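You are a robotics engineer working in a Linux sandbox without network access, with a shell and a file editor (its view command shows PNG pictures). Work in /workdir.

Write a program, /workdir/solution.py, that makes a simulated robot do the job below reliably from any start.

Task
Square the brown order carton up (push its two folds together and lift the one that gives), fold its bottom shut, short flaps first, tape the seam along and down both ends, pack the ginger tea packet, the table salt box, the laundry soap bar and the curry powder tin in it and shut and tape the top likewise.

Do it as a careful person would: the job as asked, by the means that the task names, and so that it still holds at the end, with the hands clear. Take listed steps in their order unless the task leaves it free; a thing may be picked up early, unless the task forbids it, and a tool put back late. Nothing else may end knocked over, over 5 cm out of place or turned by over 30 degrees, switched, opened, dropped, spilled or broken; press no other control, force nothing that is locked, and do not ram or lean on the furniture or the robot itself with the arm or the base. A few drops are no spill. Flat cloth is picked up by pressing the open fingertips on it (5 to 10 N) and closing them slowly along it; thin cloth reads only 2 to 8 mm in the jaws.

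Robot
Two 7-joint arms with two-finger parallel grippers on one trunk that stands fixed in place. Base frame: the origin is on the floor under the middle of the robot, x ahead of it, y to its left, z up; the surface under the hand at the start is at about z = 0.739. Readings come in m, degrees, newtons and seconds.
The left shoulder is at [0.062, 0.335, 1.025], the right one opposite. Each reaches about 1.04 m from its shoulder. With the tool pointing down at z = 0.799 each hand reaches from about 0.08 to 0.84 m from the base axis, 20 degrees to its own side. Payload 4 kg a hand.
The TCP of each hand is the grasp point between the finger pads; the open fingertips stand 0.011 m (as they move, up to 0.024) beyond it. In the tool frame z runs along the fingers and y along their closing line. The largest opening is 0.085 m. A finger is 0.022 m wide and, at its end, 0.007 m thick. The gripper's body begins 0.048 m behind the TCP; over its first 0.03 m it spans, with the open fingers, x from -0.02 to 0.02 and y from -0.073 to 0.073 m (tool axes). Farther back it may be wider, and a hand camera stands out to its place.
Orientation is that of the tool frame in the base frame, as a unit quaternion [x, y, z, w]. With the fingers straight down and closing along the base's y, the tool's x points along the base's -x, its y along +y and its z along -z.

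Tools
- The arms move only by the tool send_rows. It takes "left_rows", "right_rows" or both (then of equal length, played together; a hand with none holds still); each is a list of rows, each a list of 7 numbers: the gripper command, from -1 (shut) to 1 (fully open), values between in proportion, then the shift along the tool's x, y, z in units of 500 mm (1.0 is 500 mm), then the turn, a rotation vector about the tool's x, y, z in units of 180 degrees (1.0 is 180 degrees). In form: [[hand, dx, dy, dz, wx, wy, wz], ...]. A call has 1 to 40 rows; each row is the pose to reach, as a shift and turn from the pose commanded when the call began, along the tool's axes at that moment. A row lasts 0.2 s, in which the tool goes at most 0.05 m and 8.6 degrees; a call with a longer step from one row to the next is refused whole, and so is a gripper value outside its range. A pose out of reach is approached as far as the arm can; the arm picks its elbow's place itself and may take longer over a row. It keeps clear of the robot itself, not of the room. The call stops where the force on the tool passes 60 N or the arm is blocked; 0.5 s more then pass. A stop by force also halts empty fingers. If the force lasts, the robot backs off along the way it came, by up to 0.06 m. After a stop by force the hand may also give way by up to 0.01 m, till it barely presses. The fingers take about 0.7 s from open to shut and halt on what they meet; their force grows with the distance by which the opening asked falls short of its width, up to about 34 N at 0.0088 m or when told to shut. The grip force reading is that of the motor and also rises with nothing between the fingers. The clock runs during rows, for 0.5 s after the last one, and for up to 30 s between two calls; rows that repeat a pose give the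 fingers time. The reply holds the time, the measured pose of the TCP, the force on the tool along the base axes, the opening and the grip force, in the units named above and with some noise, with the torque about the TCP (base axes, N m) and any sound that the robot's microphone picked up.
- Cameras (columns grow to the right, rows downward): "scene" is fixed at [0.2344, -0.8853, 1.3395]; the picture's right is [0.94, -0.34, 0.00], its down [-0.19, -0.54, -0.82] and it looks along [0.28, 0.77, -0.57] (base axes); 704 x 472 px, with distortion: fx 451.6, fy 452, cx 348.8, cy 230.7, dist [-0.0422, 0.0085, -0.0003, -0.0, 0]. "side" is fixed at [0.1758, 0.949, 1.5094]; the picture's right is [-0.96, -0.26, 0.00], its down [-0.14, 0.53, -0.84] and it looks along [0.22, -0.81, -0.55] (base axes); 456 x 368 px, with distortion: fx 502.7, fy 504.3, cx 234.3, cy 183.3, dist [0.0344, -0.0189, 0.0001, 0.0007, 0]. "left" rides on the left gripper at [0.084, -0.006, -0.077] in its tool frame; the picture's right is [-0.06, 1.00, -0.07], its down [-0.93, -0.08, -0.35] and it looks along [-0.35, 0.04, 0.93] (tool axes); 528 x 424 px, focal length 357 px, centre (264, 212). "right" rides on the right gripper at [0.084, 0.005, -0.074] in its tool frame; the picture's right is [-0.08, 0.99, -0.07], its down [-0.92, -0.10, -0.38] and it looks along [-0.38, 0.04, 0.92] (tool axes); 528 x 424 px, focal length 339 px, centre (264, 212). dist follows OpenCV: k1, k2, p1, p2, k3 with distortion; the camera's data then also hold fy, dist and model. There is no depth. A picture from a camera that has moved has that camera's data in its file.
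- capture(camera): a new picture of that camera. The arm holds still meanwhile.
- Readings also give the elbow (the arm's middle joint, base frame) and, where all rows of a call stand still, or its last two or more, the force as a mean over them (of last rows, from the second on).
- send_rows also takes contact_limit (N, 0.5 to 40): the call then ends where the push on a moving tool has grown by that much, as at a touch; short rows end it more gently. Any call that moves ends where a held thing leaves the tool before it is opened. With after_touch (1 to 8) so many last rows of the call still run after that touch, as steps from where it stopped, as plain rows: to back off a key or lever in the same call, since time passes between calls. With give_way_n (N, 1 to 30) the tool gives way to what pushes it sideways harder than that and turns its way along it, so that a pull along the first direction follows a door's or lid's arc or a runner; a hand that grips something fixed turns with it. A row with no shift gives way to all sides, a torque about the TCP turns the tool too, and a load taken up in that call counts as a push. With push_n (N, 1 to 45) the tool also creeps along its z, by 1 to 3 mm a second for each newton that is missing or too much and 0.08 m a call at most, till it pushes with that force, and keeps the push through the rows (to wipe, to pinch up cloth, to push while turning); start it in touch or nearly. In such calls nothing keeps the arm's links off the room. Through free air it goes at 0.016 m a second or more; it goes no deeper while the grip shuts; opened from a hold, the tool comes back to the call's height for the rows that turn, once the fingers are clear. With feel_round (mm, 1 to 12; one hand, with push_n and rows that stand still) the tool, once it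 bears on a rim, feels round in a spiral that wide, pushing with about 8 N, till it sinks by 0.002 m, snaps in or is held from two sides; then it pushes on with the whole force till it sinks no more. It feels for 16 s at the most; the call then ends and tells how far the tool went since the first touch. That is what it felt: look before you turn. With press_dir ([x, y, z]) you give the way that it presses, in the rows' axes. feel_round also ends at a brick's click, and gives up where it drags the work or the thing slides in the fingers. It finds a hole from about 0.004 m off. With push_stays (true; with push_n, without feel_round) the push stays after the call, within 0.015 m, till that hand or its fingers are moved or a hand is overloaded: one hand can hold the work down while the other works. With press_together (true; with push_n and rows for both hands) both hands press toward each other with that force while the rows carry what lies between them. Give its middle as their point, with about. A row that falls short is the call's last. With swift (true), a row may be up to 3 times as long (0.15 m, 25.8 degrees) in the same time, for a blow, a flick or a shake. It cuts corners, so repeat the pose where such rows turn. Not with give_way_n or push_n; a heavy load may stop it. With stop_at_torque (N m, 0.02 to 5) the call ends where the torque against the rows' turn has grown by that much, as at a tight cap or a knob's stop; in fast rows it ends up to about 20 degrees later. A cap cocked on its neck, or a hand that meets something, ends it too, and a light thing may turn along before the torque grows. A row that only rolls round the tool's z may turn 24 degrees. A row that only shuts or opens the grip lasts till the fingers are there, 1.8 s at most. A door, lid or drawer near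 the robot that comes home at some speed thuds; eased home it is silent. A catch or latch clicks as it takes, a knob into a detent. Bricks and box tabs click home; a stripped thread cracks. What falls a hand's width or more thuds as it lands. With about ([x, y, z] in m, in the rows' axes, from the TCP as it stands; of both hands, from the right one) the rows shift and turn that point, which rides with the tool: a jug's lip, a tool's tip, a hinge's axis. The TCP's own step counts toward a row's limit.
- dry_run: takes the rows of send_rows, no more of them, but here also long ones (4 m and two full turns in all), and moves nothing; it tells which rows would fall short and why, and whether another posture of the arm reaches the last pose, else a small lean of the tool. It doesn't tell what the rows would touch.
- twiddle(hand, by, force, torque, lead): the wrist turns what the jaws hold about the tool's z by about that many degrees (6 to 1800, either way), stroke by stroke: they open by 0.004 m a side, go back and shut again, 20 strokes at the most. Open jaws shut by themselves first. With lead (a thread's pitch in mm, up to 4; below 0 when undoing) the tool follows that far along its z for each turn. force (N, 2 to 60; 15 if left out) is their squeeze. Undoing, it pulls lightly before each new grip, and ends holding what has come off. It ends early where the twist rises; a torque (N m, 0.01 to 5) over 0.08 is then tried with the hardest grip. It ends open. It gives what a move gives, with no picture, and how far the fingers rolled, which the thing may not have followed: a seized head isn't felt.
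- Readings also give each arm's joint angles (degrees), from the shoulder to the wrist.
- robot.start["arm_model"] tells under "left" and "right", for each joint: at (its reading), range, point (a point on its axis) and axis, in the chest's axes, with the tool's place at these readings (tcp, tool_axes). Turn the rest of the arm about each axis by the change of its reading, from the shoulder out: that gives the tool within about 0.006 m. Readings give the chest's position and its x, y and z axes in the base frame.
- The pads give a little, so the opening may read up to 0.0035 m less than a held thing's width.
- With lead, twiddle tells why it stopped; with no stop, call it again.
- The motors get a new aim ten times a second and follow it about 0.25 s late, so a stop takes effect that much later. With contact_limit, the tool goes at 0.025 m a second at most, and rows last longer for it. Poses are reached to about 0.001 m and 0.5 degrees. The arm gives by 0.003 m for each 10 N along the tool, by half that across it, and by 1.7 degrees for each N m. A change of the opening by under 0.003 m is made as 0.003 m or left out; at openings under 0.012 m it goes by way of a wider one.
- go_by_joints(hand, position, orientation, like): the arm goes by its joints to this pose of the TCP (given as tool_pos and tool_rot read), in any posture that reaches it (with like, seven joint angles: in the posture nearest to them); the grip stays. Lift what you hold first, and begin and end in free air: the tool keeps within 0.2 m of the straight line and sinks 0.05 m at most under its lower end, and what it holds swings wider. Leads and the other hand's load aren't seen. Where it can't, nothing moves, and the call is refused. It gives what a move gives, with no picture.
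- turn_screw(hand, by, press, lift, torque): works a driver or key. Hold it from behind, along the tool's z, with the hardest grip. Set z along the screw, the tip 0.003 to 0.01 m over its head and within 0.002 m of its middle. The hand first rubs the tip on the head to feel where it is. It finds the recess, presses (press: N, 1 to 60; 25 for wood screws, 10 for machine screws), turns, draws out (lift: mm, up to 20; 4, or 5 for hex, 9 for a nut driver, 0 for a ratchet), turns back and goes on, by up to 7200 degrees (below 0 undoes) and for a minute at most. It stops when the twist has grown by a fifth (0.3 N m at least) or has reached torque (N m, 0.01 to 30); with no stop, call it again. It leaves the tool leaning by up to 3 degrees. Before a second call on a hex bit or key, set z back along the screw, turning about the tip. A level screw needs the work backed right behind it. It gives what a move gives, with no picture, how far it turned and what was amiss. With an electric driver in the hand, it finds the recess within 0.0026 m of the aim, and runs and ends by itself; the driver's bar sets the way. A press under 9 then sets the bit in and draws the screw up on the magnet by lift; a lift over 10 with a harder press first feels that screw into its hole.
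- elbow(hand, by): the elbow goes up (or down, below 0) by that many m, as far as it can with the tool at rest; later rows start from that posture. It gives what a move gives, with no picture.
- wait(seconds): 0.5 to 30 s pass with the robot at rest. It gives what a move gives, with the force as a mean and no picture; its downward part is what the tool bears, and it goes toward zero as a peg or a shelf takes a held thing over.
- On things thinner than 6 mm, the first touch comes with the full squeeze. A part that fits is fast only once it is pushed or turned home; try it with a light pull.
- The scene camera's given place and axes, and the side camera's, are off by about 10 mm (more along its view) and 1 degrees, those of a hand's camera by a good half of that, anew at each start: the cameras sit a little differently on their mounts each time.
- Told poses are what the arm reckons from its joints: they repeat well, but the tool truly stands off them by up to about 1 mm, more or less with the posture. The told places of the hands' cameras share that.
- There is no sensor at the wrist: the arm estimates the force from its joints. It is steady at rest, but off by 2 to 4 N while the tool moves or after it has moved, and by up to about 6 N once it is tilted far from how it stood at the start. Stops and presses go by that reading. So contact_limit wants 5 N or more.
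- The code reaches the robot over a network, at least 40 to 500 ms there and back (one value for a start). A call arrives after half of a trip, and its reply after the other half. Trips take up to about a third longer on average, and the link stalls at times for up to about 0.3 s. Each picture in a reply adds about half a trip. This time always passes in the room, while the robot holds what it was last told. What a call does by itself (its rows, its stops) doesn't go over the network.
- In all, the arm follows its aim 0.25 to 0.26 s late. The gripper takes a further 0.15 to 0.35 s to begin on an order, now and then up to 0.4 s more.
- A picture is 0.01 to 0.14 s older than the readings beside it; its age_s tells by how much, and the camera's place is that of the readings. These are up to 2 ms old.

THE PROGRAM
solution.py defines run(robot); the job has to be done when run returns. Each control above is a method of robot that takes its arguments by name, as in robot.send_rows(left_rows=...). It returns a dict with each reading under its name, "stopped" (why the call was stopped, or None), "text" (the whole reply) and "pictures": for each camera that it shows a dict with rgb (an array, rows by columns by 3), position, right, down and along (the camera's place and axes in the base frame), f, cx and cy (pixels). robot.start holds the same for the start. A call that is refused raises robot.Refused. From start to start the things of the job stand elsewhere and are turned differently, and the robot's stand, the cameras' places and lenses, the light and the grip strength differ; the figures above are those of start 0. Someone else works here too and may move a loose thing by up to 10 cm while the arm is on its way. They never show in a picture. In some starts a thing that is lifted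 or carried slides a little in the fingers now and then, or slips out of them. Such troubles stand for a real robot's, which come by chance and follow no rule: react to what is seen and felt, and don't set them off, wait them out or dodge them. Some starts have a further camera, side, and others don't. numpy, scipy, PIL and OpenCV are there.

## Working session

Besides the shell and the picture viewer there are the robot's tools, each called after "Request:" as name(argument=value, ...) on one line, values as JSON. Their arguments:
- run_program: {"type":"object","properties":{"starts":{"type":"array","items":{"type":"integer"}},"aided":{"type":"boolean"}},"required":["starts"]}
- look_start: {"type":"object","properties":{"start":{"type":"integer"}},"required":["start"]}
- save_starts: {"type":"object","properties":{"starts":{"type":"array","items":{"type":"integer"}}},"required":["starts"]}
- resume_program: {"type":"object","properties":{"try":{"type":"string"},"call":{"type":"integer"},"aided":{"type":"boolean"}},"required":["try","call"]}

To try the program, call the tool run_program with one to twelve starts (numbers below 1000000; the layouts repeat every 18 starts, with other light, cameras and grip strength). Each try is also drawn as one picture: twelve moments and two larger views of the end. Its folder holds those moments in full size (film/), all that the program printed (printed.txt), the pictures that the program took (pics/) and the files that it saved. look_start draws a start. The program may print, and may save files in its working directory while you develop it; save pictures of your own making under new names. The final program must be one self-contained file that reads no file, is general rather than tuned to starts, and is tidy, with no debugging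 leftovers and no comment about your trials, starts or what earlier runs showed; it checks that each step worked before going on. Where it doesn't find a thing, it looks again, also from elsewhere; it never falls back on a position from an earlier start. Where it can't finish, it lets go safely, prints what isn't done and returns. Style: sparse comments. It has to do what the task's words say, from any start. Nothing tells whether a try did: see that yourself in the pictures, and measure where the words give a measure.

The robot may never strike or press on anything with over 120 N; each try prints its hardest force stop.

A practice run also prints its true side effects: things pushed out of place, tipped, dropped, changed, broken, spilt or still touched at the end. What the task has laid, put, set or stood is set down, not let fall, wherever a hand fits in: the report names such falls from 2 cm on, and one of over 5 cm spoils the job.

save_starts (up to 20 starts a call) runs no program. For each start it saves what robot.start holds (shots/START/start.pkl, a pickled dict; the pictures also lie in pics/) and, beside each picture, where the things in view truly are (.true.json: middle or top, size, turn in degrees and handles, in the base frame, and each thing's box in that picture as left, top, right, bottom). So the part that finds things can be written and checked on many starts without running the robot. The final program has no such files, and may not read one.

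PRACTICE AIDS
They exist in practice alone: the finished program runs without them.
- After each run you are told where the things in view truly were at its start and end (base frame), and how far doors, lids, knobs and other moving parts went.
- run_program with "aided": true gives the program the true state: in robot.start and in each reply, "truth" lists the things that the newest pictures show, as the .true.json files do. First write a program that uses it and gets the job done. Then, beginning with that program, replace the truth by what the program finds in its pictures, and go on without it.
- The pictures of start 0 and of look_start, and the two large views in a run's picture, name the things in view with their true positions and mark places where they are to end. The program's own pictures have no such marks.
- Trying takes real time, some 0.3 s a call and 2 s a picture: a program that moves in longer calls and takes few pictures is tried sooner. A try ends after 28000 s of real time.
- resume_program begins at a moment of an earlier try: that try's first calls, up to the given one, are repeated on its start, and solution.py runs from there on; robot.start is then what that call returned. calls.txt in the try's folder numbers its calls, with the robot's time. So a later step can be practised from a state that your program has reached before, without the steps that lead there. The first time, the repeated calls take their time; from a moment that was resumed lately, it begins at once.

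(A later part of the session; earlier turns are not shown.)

Request:
run_program(starts=[3026,3027,3028,3029,3030,3031,3032,3033])

```text
start 3026: the program ran to its end; ended at 1390 s after 674 calls; force stops 0; side effects: none; picture: runs/084_start3026/film.png
truly, at the start (base frame, m): brown order carton middle [0.592, -0.087, 0.751], turned -118.0 degrees; ginger tea packet middle [0.43, 0.049, 0.767], turned -110.0 degrees; brown order carton inside top [0.553, -0.066, 0.827], turned -118.0 degrees; table salt box middle [0.373, 0.182, 0.769], turned 155.0 degrees; laundry soap bar middle [0.647, 0.214, 0.766], turned -98.0 degrees; curry powder tin middle [0.601, 0.062, 0.77], turned 140.0 degrees; brown order carton back wall middle [0.523, -0.219, 0.76], turned to 178.0 degrees (shut 90.0, open 0.0); brown order carton right wall middle [0.509, -0.246, 0.753], turned to 2.0 degrees (shut 90.0, open 0.0); brown order carton back bottom flap middle [0.444, -0.178, 0.76], turned to 0.0 degrees (shut 90.0, open 0.0); brown order carton right bottom flap middle [0.433, -0.207, 0.753], turned to -0.0 degrees (shut 90.0, open 0.0); brown order carton back top flap middle [0.601, -0.261, 0.76], turned to 0.0 degrees (shut 90.0, open 0.0); brown order carton right top flap middle [0.584, -0.285, 0.753], turned to -0.0 degrees (shut 90.0, open 0.0); brown order carton front bottom flap middle [0.513, -0.045, 0.751], turned to 0.0 degrees (shut 90.0, open 0.0); brown order carton left wall middle [0.606, -0.06, 0.757], turned to 2.0 degrees (shut 90.0, open 0.0); red tape gun middle [0.642, -0.433, 0.778], turned 77.0 degrees; brown order carton left bottom flap middle [0.531, -0.021, 0.757], turned to 0.0 degrees (shut 90.0, open 0.0)
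truly, at the end (base frame, m): brown order carton middle [0.441, 0.025, 0.875], turned -155.0 degrees; ginger tea packet middle [0.431, 0.309, 0.767], turned -90.0 degrees; brown order carton inside top [0.473, -0.045, 0.92], turned -155.0 degrees; table salt box middle [0.56, 0.339, 0.769], turned -135.0 degrees; laundry soap bar middle [0.701, 0.269, 0.766], turned -90.0 degrees; curry powder tin middle [0.688, 0.419, 0.77], turned 125.0 degrees; brown order carton front bottom flap middle [0.454, -0.002, 0.95], turned to 51.7 degrees (shut 90.0, open 0.0); brown order carton left bottom flap middle [0.535, -0.016, 0.924], turned to 87.3 degrees (shut 90.0, open 0.0); brown order carton back bottom flap middle [0.493, -0.088, 0.95], turned to 50.8 degrees (shut 90.0, open 0.0); brown order carton left wall middle [0.57, -0.001, 0.875], turned to 89.7 degrees (shut 90.0, open 0.0); brown order carton right bottom flap middle [0.411, -0.074, 0.924], turned to 87.2 degrees (shut 90.0, open 0.0)
truly, parts that move: brown order carton back wall turns from 90 (shut) to 0 (open) degrees: 178 at the start, 46.9 to 178 on the way, 90.3 at the end; brown order carton right wall turns from 90 (shut) to 0 (open) degrees: 2 at the start, 2 to 133.1 on the way, 89.7 at the end; brown order carton back bottom flap turns from 90 (shut) to 0 (open) degrees: 0 at the start, 0 to 90.3 on the way, 50.8 at the end; brown order carton right bottom flap turns from 90 (shut) to 0 (open) degrees: -0 at the start, -0 to 94.1 on the way, 87.2 at the end; brown order carton back top flap turns from 90 (shut) to 0 (open) degrees: 0 at the start, -0.4 to 5 on the way, 2.1 at the end; brown order carton right top flap turns from 90 (shut) to 0 (open) degrees: -0 at the start, -0 to -0 on the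 way, -0 at the end; brown order carton front bottom flap turns from 90 (shut) to 0 (open) degrees: 0 at the start, 0 to 90.6 on the way, 51.7 at the end; brown order carton left wall turns from 90 (shut) to 0 (open) degrees: 2 at the start, 2 to 133.1 on the way, 89.7 at the end
Setback: the right hand lost what it held
Setback: the right hand fell short
Setback: the right hand cannot get there: it found no way there; nothing moved
Setback: the right hand cannot get there: it found no way there; nothing moved
Setback: the right hand cannot get there: it found no way there; nothing moved
Setback: the right hand cannot get there: it found no way there; nothing moved
Setback: trying again did not help
Setback: the right hand cannot get there: it found no way there; nothing moved
Setback: the right hand cannot get there: it found no way there; nothing moved
Setback: the right hand cannot get there: it found no way there; nothing moved
Setback: the right hand cannot get there: it found no way there; nothing moved
Setback: the right hand cannot get there: it found no way there; nothing moved
Setback: trying again did not help
Setback: the right hand cannot get there: it found no way there; nothing moved
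Setback: the right hand cannot get there: it found no way there; nothing moved
Setback: the right hand cannot get there: it found no way there; nothing moved
Setback: the right hand cannot get there: it found no way there; nothing moved
Setback: the right hand cannot get there: it found no way there; nothing moved
Setback: trying again did not help
Setback: the right hand cannot get there: it found no way there; nothing moved
Setback: the right hand cannot get there: it found no way there; nothing moved
Setback: the right hand cannot get there: it found no way there; nothing moved
Setback: the right hand cannot get there: it found no way there; nothing moved
Setback: the right hand cannot get there: it found no way there; nothing moved
Setback: trying again did not help
Could not shut and tape the bottom (trying again did not help). Not done: shut and tape the bottom, put the tape gun aside, turn it upright, line it up again, spread the top flaps, pack the goods, shut and tape the top, put the tape gun back.

start 3027: the program ran to its end; ended at 1317 s after 550 calls; force stops 0; side effects: none; picture: runs/084_start3027/film.png
truly, at the start (base frame, m): ginger tea packet middle [0.63, -0.049, 0.752], turned -38.0 degrees; brown order carton inside top [0.48, -0.272, 0.813], turned -60.0 degrees; table salt box middle [0.438, -0.014, 0.754], turned 134.0 degrees; laundry soap bar middle [0.71, 0.183, 0.751], turned -52.0 degrees; curry powder tin middle [0.564, 0.078, 0.755], turned -47.0 degrees; brown order carton back bottom flap middle [0.517, -0.424, 0.745], turned to 0.0 degrees (shut 90.0, open 0.0); brown order carton back wall middle [0.594, -0.379, 0.745], turned to 178.0 degrees (shut 90.0, open 0.0); brown order carton right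 bottom flap middle [0.536, -0.448, 0.739], turned to -0.0 degrees (shut 90.0, open 0.0); brown order carton front bottom flap middle [0.442, -0.295, 0.736], turned to 0.0 degrees (shut 90.0, open 0.0); brown order carton left bottom flap middle [0.43, -0.267, 0.742], turned to 0.0 degrees (shut 90.0, open 0.0); brown order carton left wall middle [0.503, -0.224, 0.742], turned to 2.0 degrees (shut 90.0, open 0.0); brown order carton back top flap middle [0.671, -0.335, 0.745], turned to 0.0 degrees (shut 90.0, open 0.0); brown order carton front top flap middle [0.595, -0.205, 0.736], turned to 0.0 degrees (shut 90.0, open 0.0); brown order carton left top flap middle [0.577, -0.181, 0.742], turned to 0.0 degrees (shut 90.0, open 0.0); red tape gun middle [0.648, -0.617, 0.763], turned 16.0 degrees
truly, at the end (base frame, m): brown order carton middle [0.472, -0.03, 0.787], turned 14.0 degrees; ginger tea packet middle [0.456, -0.116, 0.759], turned -76.0 degrees; brown order carton inside top [0.49, -0.105, 0.742], turned 14.0 degrees; table salt box middle [0.456, -0.117, 0.797], turned 103.0 degrees; laundry soap bar middle [0.53, -0.096, 0.758], turned -77.0 degrees; curry powder tin middle [0.53, -0.094, 0.796], turned -126.0 degrees; brown order carton back top flap middle [0.503, -0.142, 0.837], turned to 90.3 degrees (shut 90.0, open 0.0); brown order carton front top flap middle [0.481, -0.068, 0.837], turned to 90.3 degrees (shut 90.0, open 0.0); brown order carton left top flap middle [0.425, -0.12, 0.833], turned to 90.0 degrees (shut 90.0, open 0.0); brown order carton right top flap middle [0.559, -0.089, 0.833], turned to 90.0 degrees (shut 90.0, open 0.0); brown order carton back wall middle [0.512, -0.179, 0.787], turned to 91.7 degrees (shut 90.0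, open 0.0); brown order carton left wall middle [0.389, -0.13, 0.787], turned to 88.3 degrees (shut 90.0, open 0.0); brown order carton right wall middle [0.596, -0.08, 0.787], turned to 88.3 degrees (shut 90.0, open 0.0); brown order carton back bottom flap middle [0.503, -0.142, 0.736], turned to 90.0 degrees (shut 90.0, open 0.0); brown order carton left bottom flap middle [0.425, -0.12, 0.74], turned to 89.7 degrees (shut 90.0, open 0.0); brown order carton front bottom flap middle [0.481, -0.068, 0.736], turned to 90.0 degrees (shut 90.0, open 0.0)
truly, parts that move: brown order carton back bottom flap turns from 90 (shut) to 0 (open) degrees: 0 at the start, -1.2 to 90.3 on the way, 90 at the end; brown order carton back wall turns from 90 (shut) to 0 (open) degrees: 178 at the start, 46.6 to 178 on the way, 91.7 at the end; brown order carton right bottom flap turns from 90 (shut) to 0 (open) degrees: -0 at the start, -0 to 98.3 on the way, 89.7 at the end; brown order carton front bottom flap turns from 90 (shut) to 0 (open) degrees: 0 at the start, 0 to 90.5 on the way, 90 at the end; brown order carton left bottom flap turns from 90 (shut) to 0 (open) degrees: 0 at the start, -0.1 to 93.9 on the way, 89.7 at the end; brown order carton left wall turns from 90 (shut) to 0 (open) degrees: 2 at the start, 2 to 133.4 on the way, 88.3 at the end; brown order carton back top flap turns from 90 (shut) to 0 (open) degrees: 0 at the start, -78.2 to 90.3 on the way, 90.3 at the end; brown order carton front top flap turns from 90 (shut) to 0 (open) degrees: 0 at the start, -76.1 to 90.5 on the way, 90.3 at the end
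Setback: the fingers missed the curry powder tin
The carton is packed and sealed.

start 3028: the program ran to its end; ended at 1373 s after 576 calls; force stops 0; side effects: none; picture: runs/084_start3028/film.png
truly, at the start (base frame, m): brown order carton middle [0.524, -0.236, 0.738], turned -125.0 degrees; ginger tea packet middle [0.403, -0.032, 0.754], turned 13.0 degrees; brown order carton inside top [0.488, -0.21, 0.814], turned -125.0 degrees; table salt box middle [0.563, 0.045, 0.756], turned 36.0 degrees; laundry soap bar middle [0.346, -0.173, 0.753], turned -132.0 degrees; curry powder tin middle [0.617, -0.013, 0.757], turned 144.0 degrees; brown order carton back wall middle [0.438, -0.358, 0.747], turned to 178.0 degrees (shut 90.0, open 0.0); brown order carton back bottom flap middle [0.365, -0.307, 0.747], turned to 0.0 degrees (shut 90.0, open 0.0); brown order carton right bottom flap middle [0.351, -0.334, 0.74], turned to -0.0 degrees (shut 90.0, open 0.0); brown order carton back top flap middle [0.511, -0.409, 0.747], turned to 0.0 degrees (shut 90.0, open 0.0); brown order carton left wall middle [0.542, -0.211, 0.744], turned to 2.0 degrees (shut 90.0, open 0.0); brown order carton front bottom flap middle [0.451, -0.185, 0.738], turned to 0.0 degrees (shut 90.0, open 0.0); brown order carton left bottom flap middle [0.472, -0.162, 0.744], turned to 0.0 degrees (shut 90.0, open 0.0); brown order carton front top flap middle [0.597, -0.287, 0.738], turned to 0.0 degrees (shut 90.0, open 0.0); brown order carton left top flap middle [0.611, -0.26, 0.744], turned to 0.0 degrees (shut 90.0, open 0.0); carton leaflet middle [0.793, -0.333, 0.869], turned -96.0 degrees
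truly, at the end (base frame, m): brown order carton middle [0.481, -0.064, 0.788], turned 14.0 degrees; ginger tea packet middle [0.465, -0.148, 0.761], turned -76.0 degrees; brown order carton inside top [0.5, -0.139, 0.744], turned 14.0 degrees; table salt box middle [0.464, -0.15, 0.799], turned -76.0 degrees; laundry soap bar middle [0.539, -0.132, 0.76], turned 104.0 degrees; curry powder tin middle [0.538, -0.13, 0.798], turned 118.0 degrees; brown order carton front top flap middle [0.49, -0.101, 0.839], turned to 90.3 degrees (shut 90.0, open 0.0); brown order carton back top flap middle [0.512, -0.176, 0.839], turned to 90.2 degrees (shut 90.0, open 0.0); brown order carton left top flap middle [0.434, -0.155, 0.835], turned to 90.0 degrees (shut 90.0, open 0.0); brown order carton right top flap middle [0.568, -0.122, 0.835], turned to 90.0 degrees (shut 90.0, open 0.0); brown order carton back wall middle [0.521, -0.213, 0.788], turned to 91.1 degrees (shut 90.0, open 0.0); brown order carton left wall middle [0.397, -0.165, 0.788], turned to 88.9 degrees (shut 90.0, open 0.0); brown order carton right wall middle [0.605, -0.112, 0.788], turned to 88.9 degrees (shut 90.0, open 0.0); brown order carton front bottom flap middle [0.49, -0.101, 0.738], turned to 90.0 degrees (shut 90.0, open 0.0); brown order carton left bottom flap middle [0.434, -0.155, 0.741], turned to 89.7 degrees (shut 90.0, open 0.0); brown order carton back bottom flap middle [0.512, -0.176, 0.738], turned to 90.0 degrees (shut 90.0, open 0.0)
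truly, parts that move: brown order carton back wall turns from 90 (shut) to 0 (open) degrees: 178 at the start, 46.6 to 178 on the way, 91.1 at the end; brown order carton back bottom flap turns from 90 (shut) to 0 (open) degrees: 0 at the start, 0 to 90.3 on the way, 90 at the end; brown order carton right bottom flap turns from 90 (shut) to 0 (open) degrees: -0 at the start, -0 to 97.7 on the way, 89.7 at the end; brown order carton back top flap turns from 90 (shut) to 0 (open) degrees: 0 at the start, -80.7 to 90.3 on the way, 90.2 at the end; brown order carton left wall turns from 90 (shut) to 0 (open) degrees: 2 at the start, 2 to 133.4 on the way, 88.9 at the end; brown order carton front bottom flap turns from 90 (shut) to 0 (open) degrees: 0 at the start, 0 to 90.5 on the way, 90 at the end; brown order carton left bottom flap turns from 90 (shut) to 0 (open) degrees: 0 at the start, -0.1 to 93.4 on the way, 89.7 at the end; brown order carton front top flap turns from 90 (shut) to 0 (open) degrees: 0 at the start, -79.1 to 90.6 on the way, 90.3 at the end
The carton is packed and sealed.

start 3029: the program ran to its end; ended at 1266 s after 545 calls; force stops 0; side effects: none; picture: runs/084_start3029/film.png
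truly, at the start (base frame, m): brown order carton middle [0.375, -0.137, 0.732], turned -92.0 degrees; ginger tea packet middle [0.41, 0.251, 0.748], turned 75.0 degrees; brown order carton inside top [0.331, -0.136, 0.809], turned -92.0 degrees; table salt box middle [0.355, 0.041, 0.75], turned 12.0 degrees; laundry soap bar middle [0.481, 0.03, 0.747], turned 22.0 degrees; curry powder tin middle [0.458, 0.099, 0.751], turned 11.0 degrees; brown order carton back top flap middle [0.459, -0.29, 0.741], turned to 0.0 degrees (shut 90.0, open 0.0); brown order carton back wall middle [0.37, -0.287, 0.741], turned to 178.0 degrees (shut 90.0, open 0.0); brown order carton front top flap middle [0.464, -0.141, 0.732], turned to 0.0 degrees (shut 90.0, open 0.0); brown order carton left top flap middle [0.461, -0.11, 0.739], turned to 0.0 degrees (shut 90.0, open 0.0); carton leaflet middle [0.715, -0.126, 0.863], turned -99.0 degrees; brown order carton back bottom flap middle [0.281, -0.284, 0.741], turned to 0.0 degrees (shut 90.0, open 0.0); brown order carton left wall middle [0.376, -0.107, 0.739], turned to 2.0 degrees (shut 90.0, open 0.0); red tape gun middle [0.42, -0.593, 0.759], turned 15.0 degrees; brown order carton front bottom flap middle [0.287, -0.134, 0.732], turned to 0.0 degrees (shut 90.0, open 0.0); brown order carton left bottom flap middle [0.292, -0.104, 0.739], turned to 0.0 degrees (shut 90.0, open 0.0)
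truly, at the end (base frame, m): brown order carton middle [0.401, -0.043, 0.783], turned 29.0 degrees; ginger tea packet middle [0.407, -0.13, 0.755], turned 119.0 degrees; brown order carton inside top [0.438, -0.11, 0.738], turned 29.0 degrees; table salt box middle [0.405, -0.127, 0.793], turned -60.0 degrees; laundry soap bar middle [0.472, -0.092, 0.754], turned -61.0 degrees; curry powder tin middle [0.473, -0.09, 0.792], turned -60.0 degrees; brown order carton left top flap middle [0.379, -0.143, 0.83], turned to 90.0 degrees (shut 90.0, open 0.0); brown order carton right top flap middle [0.499, -0.076, 0.83], turned to 90.0 degrees (shut 90.0, open 0.0); brown order carton back top flap middle [0.458, -0.143, 0.833], turned to 90.2 degrees (shut 90.0, open 0.0); brown order carton front top flap middle [0.419, -0.076, 0.833], turned to 90.3 degrees (shut 90.0, open 0.0); brown order carton left wall middle [0.346, -0.162, 0.783], turned to 89.6 degrees (shut 90.0, open 0.0); brown order carton back wall middle [0.477, -0.176, 0.783], turned to 90.4 degrees (shut 90.0, open 0.0); brown order carton right wall middle [0.532, -0.057, 0.783], turned to 89.6 degrees (shut 90.0, open 0.0); brown order carton left bottom flap middle [0.379, -0.143, 0.736], turned to 89.7 degrees (shut 90.0, open 0.0); brown order carton back bottom flap middle [0.458, -0.143, 0.732], turned to 90.0 degrees (shut 90.0, open 0.0); brown order carton front bottom flap middle [0.419, -0.076, 0.732], turned to 90.0 degrees (shut 90.0, open 0.0)
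truly, parts that move: brown order carton back top flap turns from 90 (shut) to 0 (open) degrees: 0 at the start, -79.4 to 90.3 on the way, 90.2 at the end; brown order carton back wall turns from 90 (shut) to 0 (open) degrees: 178 at the start, 47.5 to 178 on the way, 90.4 at the end; brown order carton front top flap turns from 90 (shut) to 0 (open) degrees: 0 at the start, -78.3 to 90.6 on the way, 90.3 at the end; brown order carton left top flap turns from 90 (shut) to 0 (open) degrees: 0 at the start, -1.5 to 95.2 on the way, 90 at the end; brown order carton back bottom flap turns from 90 (shut) to 0 (open) degrees: 0 at the start, 0 to 90.3 on the way, 90 at the end; brown order carton left wall turns from 90 (shut) to 0 (open) degrees: 2 at the start, 2 to 132.5 on the way, 89.6 at the end; brown order carton front bottom flap turns from 90 (shut) to 0 (open) degrees: 0 at the start, -1.4 to 90.6 on the way, 90 at the end; brown order carton left bottom flap turns from 90 (shut) to 0 (open) degrees: 0 at the start, -0.2 to 94.1 on the way, 89.7 at the end
The carton is packed and sealed.

start 3030: the program ran to its end; ended at 1412 s after 590 calls; force stops 0; side effects: none; picture: runs/084_start3030/film.png
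truly, at the start (base frame, m): brown order carton middle [0.42, -0.046, 0.745], turned -95.0 degrees; ginger tea packet middle [0.264, 0.173, 0.761], turned 92.0 degrees; brown order carton inside top [0.375, -0.042, 0.822], turned -95.0 degrees; table salt box middle [0.597, 0.105, 0.763], turned -129.0 degrees; laundry soap bar middle [0.379, 0.14, 0.76], turned -148.0 degrees; curry powder tin middle [0.613, 0.211, 0.764], turned 2.0 degrees; brown order carton back wall middle [0.407, -0.196, 0.754], turned to 178.0 degrees (shut 90.0, open 0.0); brown order carton back top flap middle [0.495, -0.203, 0.754], turned to 0.0 degrees (shut 90.0, open 0.0); brown order carton right wall middle [0.404, -0.226, 0.747], turned to 2.0 degrees (shut 90.0, open 0.0); brown order carton right top flap middle [0.489, -0.233, 0.747], turned to -0.0 degrees (shut 90.0, open 0.0); brown order carton back bottom flap middle [0.318, -0.188, 0.754], turned to 0.0 degrees (shut 90.0, open 0.0); brown order carton left wall middle [0.422, -0.016, 0.751], turned to 2.0 degrees (shut 90.0, open 0.0); brown order carton front top flap middle [0.508, -0.054, 0.745], turned to 0.0 degrees (shut 90.0, open 0.0); brown order carton left top flap middle [0.507, -0.024, 0.751], turned to 0.0 degrees (shut 90.0, open 0.0); brown order carton right bottom flap middle [0.319, -0.218, 0.747], turned to -0.0 degrees (shut 90.0, open 0.0); brown order carton front bottom flap middle [0.331, -0.039, 0.745], turned to 0.0 degrees (shut 90.0, open 0.0)
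truly, at the end (base frame, m): brown order carton middle [0.478, -0.061, 0.795], turned 15.0 degrees; ginger tea packet middle [0.462, -0.146, 0.768], turned 105.0 degrees; brown order carton inside top [0.497, -0.135, 0.751], turned 15.0 degrees; table salt box middle [0.461, -0.147, 0.806], turned 105.0 degrees; laundry soap bar middle [0.535, -0.128, 0.767], turned 105.0 degrees; curry powder tin middle [0.536, -0.125, 0.805], turned -13.0 degrees; brown order carton front top flap middle [0.488, -0.098, 0.846], turned to 90.3 degrees (shut 90.0, open 0.0); brown order carton back top flap middle [0.509, -0.172, 0.846], turned to 90.3 degrees (shut 90.0, open 0.0); brown order carton left top flap middle [0.432, -0.152, 0.842], turned to 90.0 degrees (shut 90.0, open 0.0); brown order carton right top flap middle [0.565, -0.118, 0.842], turned to 90.0 degrees (shut 90.0, open 0.0); brown order carton back wall middle [0.519, -0.209, 0.795], turned to 90.8 degrees (shut 90.0, open 0.0); brown order carton left wall middle [0.395, -0.163, 0.795], turned to 89.2 degrees (shut 90.0, open 0.0); brown order carton right wall middle [0.602, -0.108, 0.795], turned to 89.2 degrees (shut 90.0, open 0.0); brown order carton left bottom flap middle [0.432, -0.152, 0.749], turned to 89.7 degrees (shut 90.0, open 0.0); brown order carton back bottom flap middle [0.509, -0.172, 0.745], turned to 90.0 degrees (shut 90.0, open 0.0); brown order carton front bottom flap middle [0.488, -0.098, 0.745], turned to 90.0 degrees (shut 90.0, open 0.0)
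truly, parts that move: brown order carton back wall turns from 90 (shut) to 0 (open) degrees: 178 at the start, 46.6 to 178 on the way, 90.8 at the end; brown order carton back top flap turns from 90 (shut) to 0 (open) degrees: 0 at the start, -80.2 to 90.3 on the way, 90.3 at the end; brown order carton right wall turns from 90 (shut) to 0 (open) degrees: 2 at the start, 2 to 133.4 on the way, 89.2 at the end; brown order carton right top flap turns from 90 (shut) to 0 (open) degrees: -0 at the start, -1.9 to 95.8 on the way, 90 at the end; brown order carton back bottom flap turns from 90 (shut) to 0 (open) degrees: 0 at the start, 0 to 90.3 on the way, 90 at the end; brown order carton left wall turns from 90 (shut) to 0 (open) degrees: 2 at the start, 2 to 133.4 on the way, 89.2 at the end; brown order carton front top flap turns from 90 (shut) to 0 (open) degrees: 0 at the start, -77.3 to 90.6 on the way, 90.3 at the end; brown order carton left top flap turns from 90 (shut) to 0 (open) degrees: 0 at the start, -1.8 to 98.7 on the way, 90 at the end
Setback: the left hand cannot get there: it found no way there; nothing moved
The carton is packed and sealed.

start 3031: the program ran to its end; ended at 1247 s after 522 calls; force stops 0; side effects: none; picture: runs/084_start3031/film.png
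truly, at the start (base frame, m): brown order carton middle [0.705, -0.191, 0.746], turned -84.0 degrees; ginger tea packet middle [0.674, 0.065, 0.762], turned -55.0 degrees; brown order carton inside top [0.66, -0.195, 0.823], turned -84.0 degrees; table salt box middle [0.537, -0.019, 0.764], turned 150.0 degrees; laundry soap bar middle [0.547, 0.211, 0.761], turned 70.0 degrees; curry powder tin middle [0.438, -0.111, 0.765], turned 37.0 degrees; brown order carton back bottom flap middle [0.631, -0.349, 0.755], turned to 0.0 degrees (shut 90.0, open 0.0); brown order carton right bottom flap middle [0.638, -0.378, 0.749], turned to -0.0 degrees (shut 90.0, open 0.0); brown order carton front bottom flap middle [0.616, -0.2, 0.746], turned to 0.0 degrees (shut 90.0, open 0.0); brown order carton left bottom flap middle [0.617, -0.169, 0.753], turned to 0.0 degrees (shut 90.0, open 0.0); brown order carton back wall middle [0.719, -0.34, 0.755], turned to 178.0 degrees (shut 90.0, open 0.0); brown order carton right wall middle [0.722, -0.37, 0.749], turned to 2.0 degrees (shut 90.0, open 0.0); brown order carton left wall middle [0.702, -0.161, 0.753], turned to 2.0 degrees (shut 90.0, open 0.0); brown order carton back top flap middle [0.808, -0.331, 0.755], turned to 0.0 degrees (shut 90.0, open 0.0); brown order carton right top flap middle [0.807, -0.362, 0.749], turned to -0.0 degrees (shut 90.0, open 0.0); brown order carton front top flap middle [0.793, -0.182, 0.746], turned to 0.0 degrees (shut 90.0, open 0.0)
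truly, at the end (base frame, m): brown order carton middle [0.488, -0.061, 0.797], turned 15.0 degrees; ginger tea packet middle [0.471, -0.146, 0.769], turned -75.0 degrees; brown order carton inside top [0.507, -0.135, 0.752], turned 15.0 degrees; table salt box middle [0.471, -0.146, 0.807], turned 105.0 degrees; curry powder tin middle [0.545, -0.125, 0.806], turned 97.0 degrees; brown order carton back top flap middle [0.518, -0.172, 0.847], turned to 90.3 degrees (shut 90.0, open 0.0); brown order carton left top flap middle [0.441, -0.152, 0.844], turned to 90.0 degrees (shut 90.0, open 0.0); brown order carton front top flap middle [0.498, -0.098, 0.847], turned to 90.3 degrees (shut 90.0, open 0.0); brown order carton right top flap middle [0.574, -0.118, 0.844], turned to 90.0 degrees (shut 90.0, open 0.0); brown order carton back wall middle [0.527, -0.209, 0.797], turned to 90.3 degrees (shut 90.0, open 0.0); brown order carton left wall middle [0.404, -0.162, 0.797], turned to 89.7 degrees (shut 90.0, open 0.0); brown order carton right wall middle [0.611, -0.108, 0.797], turned to 89.7 degrees (shut 90.0, open 0.0); brown order carton left bottom flap middle [0.441, -0.152, 0.75], turned to 89.7 degrees (shut 90.0, open 0.0); brown order carton back bottom flap middle [0.518, -0.172, 0.746], turned to 90.0 degrees (shut 90.0, open 0.0); brown order carton front bottom flap middle [0.498, -0.098, 0.746], turned to 90.0 degrees (shut 90.0, open 0.0); brown order carton right bottom flap middle [0.574, -0.118, 0.75], turned to 89.7 degrees (shut 90.0, open 0.0)
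truly, parts that move: brown order carton back bottom flap turns from 90 (shut) to 0 (open) degrees: 0 at the start, 0 to 90.3 on the way, 90 at the end; brown order carton right bottom flap turns from 90 (shut) to 0 (open) degrees: -0 at the start, -0.1 to 95.2 on the way, 89.7 at the end; brown order carton front bottom flap turns from 90 (shut) to 0 (open) degrees: 0 at the start, 0 to 90.6 on the way, 90 at the end; brown order carton left bottom flap turns from 90 (shut) to 0 (open) degrees: 0 at the start, 0 to 94.1 on the way, 89.7 at the end; brown order carton back wall turns from 90 (shut) to 0 (open) degrees: 178 at the start, 46.5 to 178 on the way, 90.3 at the end; brown order carton right wall turns from 90 (shut) to 0 (open) degrees: 2 at the start, 2 to 133.5 on the way, 89.7 at the end; brown order carton left wall turns from 90 (shut) to 0 (open) degrees: 2 at the start, 2 to 133.5 on the way, 89.7 at the end; brown order carton back top flap turns from 90 (shut) to 0 (open) degrees: 0 at the start, -80.5 to 90.4 on the way, 90.3 at the end
The carton is packed and sealed.

start 3032: the program ran to its end; ended at 1224 s after 518 calls; force stops 0; side effects: none; picture: runs/084_start3032/film.png
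truly, at the start (base frame, m): brown order carton middle [0.471, -0.194, 0.747], turned -66.0 degrees; ginger tea packet middle [0.487, 0.012, 0.763], turned 109.0 degrees; brown order carton inside top [0.43, -0.213, 0.824], turned -66.0 degrees; table salt box middle [0.426, 0.14, 0.765], turned -106.0 degrees; laundry soap bar middle [0.63, 0.007, 0.762], turned 17.0 degrees; curry powder tin middle [0.548, 0.213, 0.766], turned 111.0 degrees; brown order carton back wall middle [0.532, -0.331, 0.756], turned to 178.0 degrees (shut 90.0, open 0.0); brown order carton left wall middle [0.458, -0.167, 0.754], turned to 2.0 degrees (shut 90.0, open 0.0); brown order carton back bottom flap middle [0.451, -0.367, 0.756], turned to 0.0 degrees (shut 90.0, open 0.0); brown order carton front bottom flap middle [0.39, -0.231, 0.747], turned to 0.0 degrees (shut 90.0, open 0.0); brown order carton left bottom flap middle [0.381, -0.202, 0.754], turned to 0.0 degrees (shut 90.0, open 0.0); brown order carton back top flap middle [0.613, -0.294, 0.756], turned to 0.0 degrees (shut 90.0, open 0.0); brown order carton left top flap middle [0.536, -0.132, 0.754], turned to 0.0 degrees (shut 90.0, open 0.0); brown order carton front top flap middle [0.552, -0.158, 0.747], turned to 0.0 degrees (shut 90.0, open 0.0); carton leaflet middle [0.817, -0.277, 0.878], turned -85.0 degrees
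truly, at the end (base frame, m): brown order carton middle [0.479, -0.057, 0.798], turned 12.0 degrees; ginger tea packet middle [0.46, -0.141, 0.811], turned 103.0 degrees; brown order carton inside top [0.495, -0.132, 0.753], turned 12.0 degrees; table salt box middle [0.463, -0.14, 0.773], turned -77.0 degrees; laundry soap bar middle [0.535, -0.125, 0.77], turned -77.0 degrees; curry powder tin middle [0.536, -0.124, 0.808], turned 113.0 degrees; brown order carton front top flap middle [0.487, -0.094, 0.848], turned to 90.3 degrees (shut 90.0, open 0.0); brown order carton back top flap middle [0.508, -0.169, 0.848], turned to 90.3 degrees (shut 90.0, open 0.0); brown order carton left top flap middle [0.43, -0.145, 0.845], turned to 90.0 degrees (shut 90.0, open 0.0); brown order carton right top flap middle [0.565, -0.118, 0.845], turned to 90.0 degrees (shut 90.0, open 0.0); brown order carton back wall middle [0.516, -0.206, 0.798], turned to 92.0 degrees (shut 90.0, open 0.0); brown order carton left wall middle [0.393, -0.154, 0.798], turned to 88.0 degrees (shut 90.0, open 0.0); brown order carton right wall middle [0.602, -0.109, 0.798], turned to 88.0 degrees (shut 90.0, open 0.0); brown order carton front bottom flap middle [0.487, -0.094, 0.747], turned to 90.0 degrees (shut 90.0, open 0.0); brown order carton back bottom flap middle [0.508, -0.169, 0.747], turned to 90.0 degrees (shut 90.0, open 0.0); brown order carton left bottom flap middle [0.43, -0.145, 0.751], turned to 89.7 degrees (shut 90.0, open 0.0)
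truly, parts that move: brown order carton back wall turns from 90 (shut) to 0 (open) degrees: 178 at the start, 48.1 to 178 on the way, 92 at the end; brown order carton left wall turns from 90 (shut) to 0 (open) degrees: 2 at the start, 2 to 131.9 on the way, 88 at the end; brown order carton back bottom flap turns from 90 (shut) to 0 (open) degrees: 0 at the start, -1.5 to 90.3 on the way, 90 at the end; brown order carton front bottom flap turns from 90 (shut) to 0 (open) degrees: 0 at the start, 0 to 90.5 on the way, 90 at the end; brown order carton left bottom flap turns from 90 (shut) to 0 (open) degrees: 0 at the start, 0 to 94.1 on the way, 89.7 at the end; brown order carton back top flap turns from 90 (shut) to 0 (open) degrees: 0 at the start, -79.3 to 90.3 on the way, 90.3 at the end; brown order carton left top flap turns from 90 (shut) to 0 (open) degrees: 0 at the start, -2.6 to 100.3 on the way, 90 at the end; brown order carton front top flap turns from 90 (shut) to 0 (open) degrees: 0 at the start, -78.8 to 90.5 on the way, 90.3 at the end
The carton is packed and sealed.

start 3033: the program ran to its end; ended at 1267 s after 515 calls; force stops 0; side effects: none; picture: runs/084_start3033/film.png
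truly, at the start (base frame, m): brown order carton middle [0.498, -0.246, 0.74], turned -104.0 degrees; ginger tea packet middle [0.623, -0.049, 0.756], turned -38.0 degrees; brown order carton inside top [0.455, -0.235, 0.816], turned -104.0 degrees; table salt box middle [0.452, 0.037, 0.758], turned -21.0 degrees; laundry soap bar middle [0.382, -0.066, 0.755], turned 120.0 degrees; curry powder tin middle [0.626, 0.094, 0.759], turned 11.0 degrees; brown order carton back wall middle [0.463, -0.392, 0.749], turned to 178.0 degrees (shut 90.0, open 0.0); brown order carton back top flap middle [0.549, -0.413, 0.749], turned to 0.0 degrees (shut 90.0, open 0.0); brown order carton right wall middle [0.455, -0.421, 0.742], turned to 2.0 degrees (shut 90.0, open 0.0); brown order carton right top flap middle [0.538, -0.441, 0.742], turned to -0.0 degrees (shut 90.0, open 0.0); brown order carton back bottom flap middle [0.376, -0.371, 0.749], turned to 0.0 degrees (shut 90.0, open 0.0); brown order carton right bottom flap middle [0.373, -0.401, 0.742], turned to -0.0 degrees (shut 90.0, open 0.0); brown order carton front top flap middle [0.585, -0.267, 0.74], turned to 0.0 degrees (shut 90.0, open 0.0); brown order carton left wall middle [0.506, -0.217, 0.746], turned to 2.0 degrees (shut 90.0, open 0.0); brown order carton left top flap middle [0.588, -0.237, 0.746], turned to 0.0 degrees (shut 90.0, open 0.0); carton leaflet middle [0.773, -0.388, 0.87], turned -115.0 degrees
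truly, at the end (base frame, m): brown order carton middle [0.474, -0.069, 0.79], turned 20.0 degrees; ginger tea packet middle [0.464, -0.153, 0.803], turned -71.0 degrees; brown order carton inside top [0.5, -0.142, 0.746], turned 20.0 degrees; table salt box middle [0.465, -0.153, 0.765], turned -70.0 degrees; laundry soap bar middle [0.536, -0.129, 0.762], turned 110.0 degrees; curry powder tin middle [0.537, -0.128, 0.8], turned -59.0 degrees; brown order carton front top flap middle [0.487, -0.105, 0.841], turned to 90.3 degrees (shut 90.0, open 0.0); brown order carton left top flap middle [0.436, -0.164, 0.837], turned to 90.0 degrees (shut 90.0, open 0.0); brown order carton back top flap middle [0.514, -0.178, 0.841], turned to 90.3 degrees (shut 90.0, open 0.0); brown order carton right top flap middle [0.565, -0.119, 0.837], turned to 90.0 degrees (shut 90.0, open 0.0); brown order carton back wall middle [0.526, -0.214, 0.79], turned to 90.4 degrees (shut 90.0, open 0.0); brown order carton left wall middle [0.4, -0.177, 0.79], turned to 89.6 degrees (shut 90.0, open 0.0); brown order carton right wall middle [0.601, -0.106, 0.79], turned to 89.6 degrees (shut 90.0, open 0.0); brown order carton left bottom flap middle [0.436, -0.164, 0.743], turned to 89.7 degrees (shut 90.0, open 0.0); brown order carton front bottom flap middle [0.487, -0.105, 0.74], turned to 90.0 degrees (shut 90.0, open 0.0); brown order carton back bottom flap middle [0.514, -0.178, 0.74], turned to 90.0 degrees (shut 90.0, open 0.0)
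truly, parts that move: brown order carton back wall turns from 90 (shut) to 0 (open) degrees: 178 at the start, 46.6 to 178 on the way, 90.4 at the end; brown order carton back top flap turns from 90 (shut) to 0 (open) degrees: 0 at the start, -79.4 to 90.3 on the way, 90.3 at the end; brown order carton right wall turns from 90 (shut) to 0 (open) degrees: 2 at the start, 2 to 133.4 on the way, 89.6 at the end; brown order carton right top flap turns from 90 (shut) to 0 (open) degrees: -0 at the start, -1.9 to 95.7 on the way, 90 at the end; brown order carton back bottom flap turns from 90 (shut) to 0 (open) degrees: 0 at the start, 0 to 90.3 on the way, 90 at the end; brown order carton right bottom flap turns from 90 (shut) to 0 (open) degrees: -0 at the start, -0.1 to 94.4 on the way, 89.7 at the end; brown order carton front top flap turns from 90 (shut) to 0 (open) degrees: 0 at the start, -79.3 to 90.6 on the way, 90.3 at the end; brown order carton left wall turns from 90 (shut) to 0 (open) degrees: 2 at the start, 2 to 133.4 on the way, 89.6 at the end
The carton is packed and sealed.
```

```bash
cd /workdir; ls runs/084_start3026/pics | grep png | tr '\n' ' ' | sed 's/.png//g' | cut -c1-1800; echo; grep -n "go_by" runs/084_start3026/calls.txt | head -30 | tr '\n' ';'; echo; grep -n "go_by" runs/084_start3030/calls.txt | tr '\n' ';'; grep -c go_by runs/08[34]_*/calls.txt | tr '\n' ' '
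```

```text
000_left 000_right 000_scene 000_side 005_left 006_right 016_left 018_left 022_left 025_left 030_right 034_right 037_right 040_right 043_left 044_right 046_right 050_right 052_right 055_right 059_left 063_left 066_left 068_left 073_left 074_right 077_left 083_left 096_left 098_left 109_left 112_left 124_left 126_left 142_left 143_right 159_left 160_right 168_left 169_right 190_left 191_right 216_left 217_right 235_left 236_right 267_right 269_right 271_right 274_right 277_right 289_left 290_right 294_right 297_right 300_right 320_left 321_right 326_right 341_left 342_right 347_right 360_left 361_right 367_right 380_left 381_right 384_right 398_left 399_right 412_left 413_right 418_right 433_left 434_right 437_right 450_left 451_right 455_right 469_left 470_right 473_right 487_left 488_right 492_right 505_left 506_right 518_left 519_right 522_right 536_left 537_right 541_right 554_left 555_right 558_right 573_left 574_right 579_right 592_left 594_right 597_right 610_left 611_right 622_left 623_right 628_right 641_left 642_right 646_right 661_left 662_right 665_right 678_left 679_right 683_right 698_left 699_right 702_right 716_left 717_right 728_left 729_right 


65:65 164.6 s go_by_joints;runs/083_start3016/calls.txt:1 runs/083_start3017/calls.txt:0 runs/083_start3018/calls.txt:0 runs/083_start3019/calls.txt:0 runs/083_start3020/calls.txt:0 runs/083_start3021/calls.txt:0 runs/083_start3022/calls.txt:2 runs/083_start3023/calls.txt:0 runs/083_start3024/calls.txt:1 runs/083_start3025/calls.txt:1 runs/084_start3026/calls.txt:0 runs/084_start3027/calls.txt:0 runs/084_start3028/calls.txt:0 runs/084_start3029/calls.txt:2 runs/084_start3030/calls.txt:1 runs/084_start3031/calls.txt:0 runs/084_start3032/calls.txt:1 runs/084_start3033/calls.txt:0 
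```

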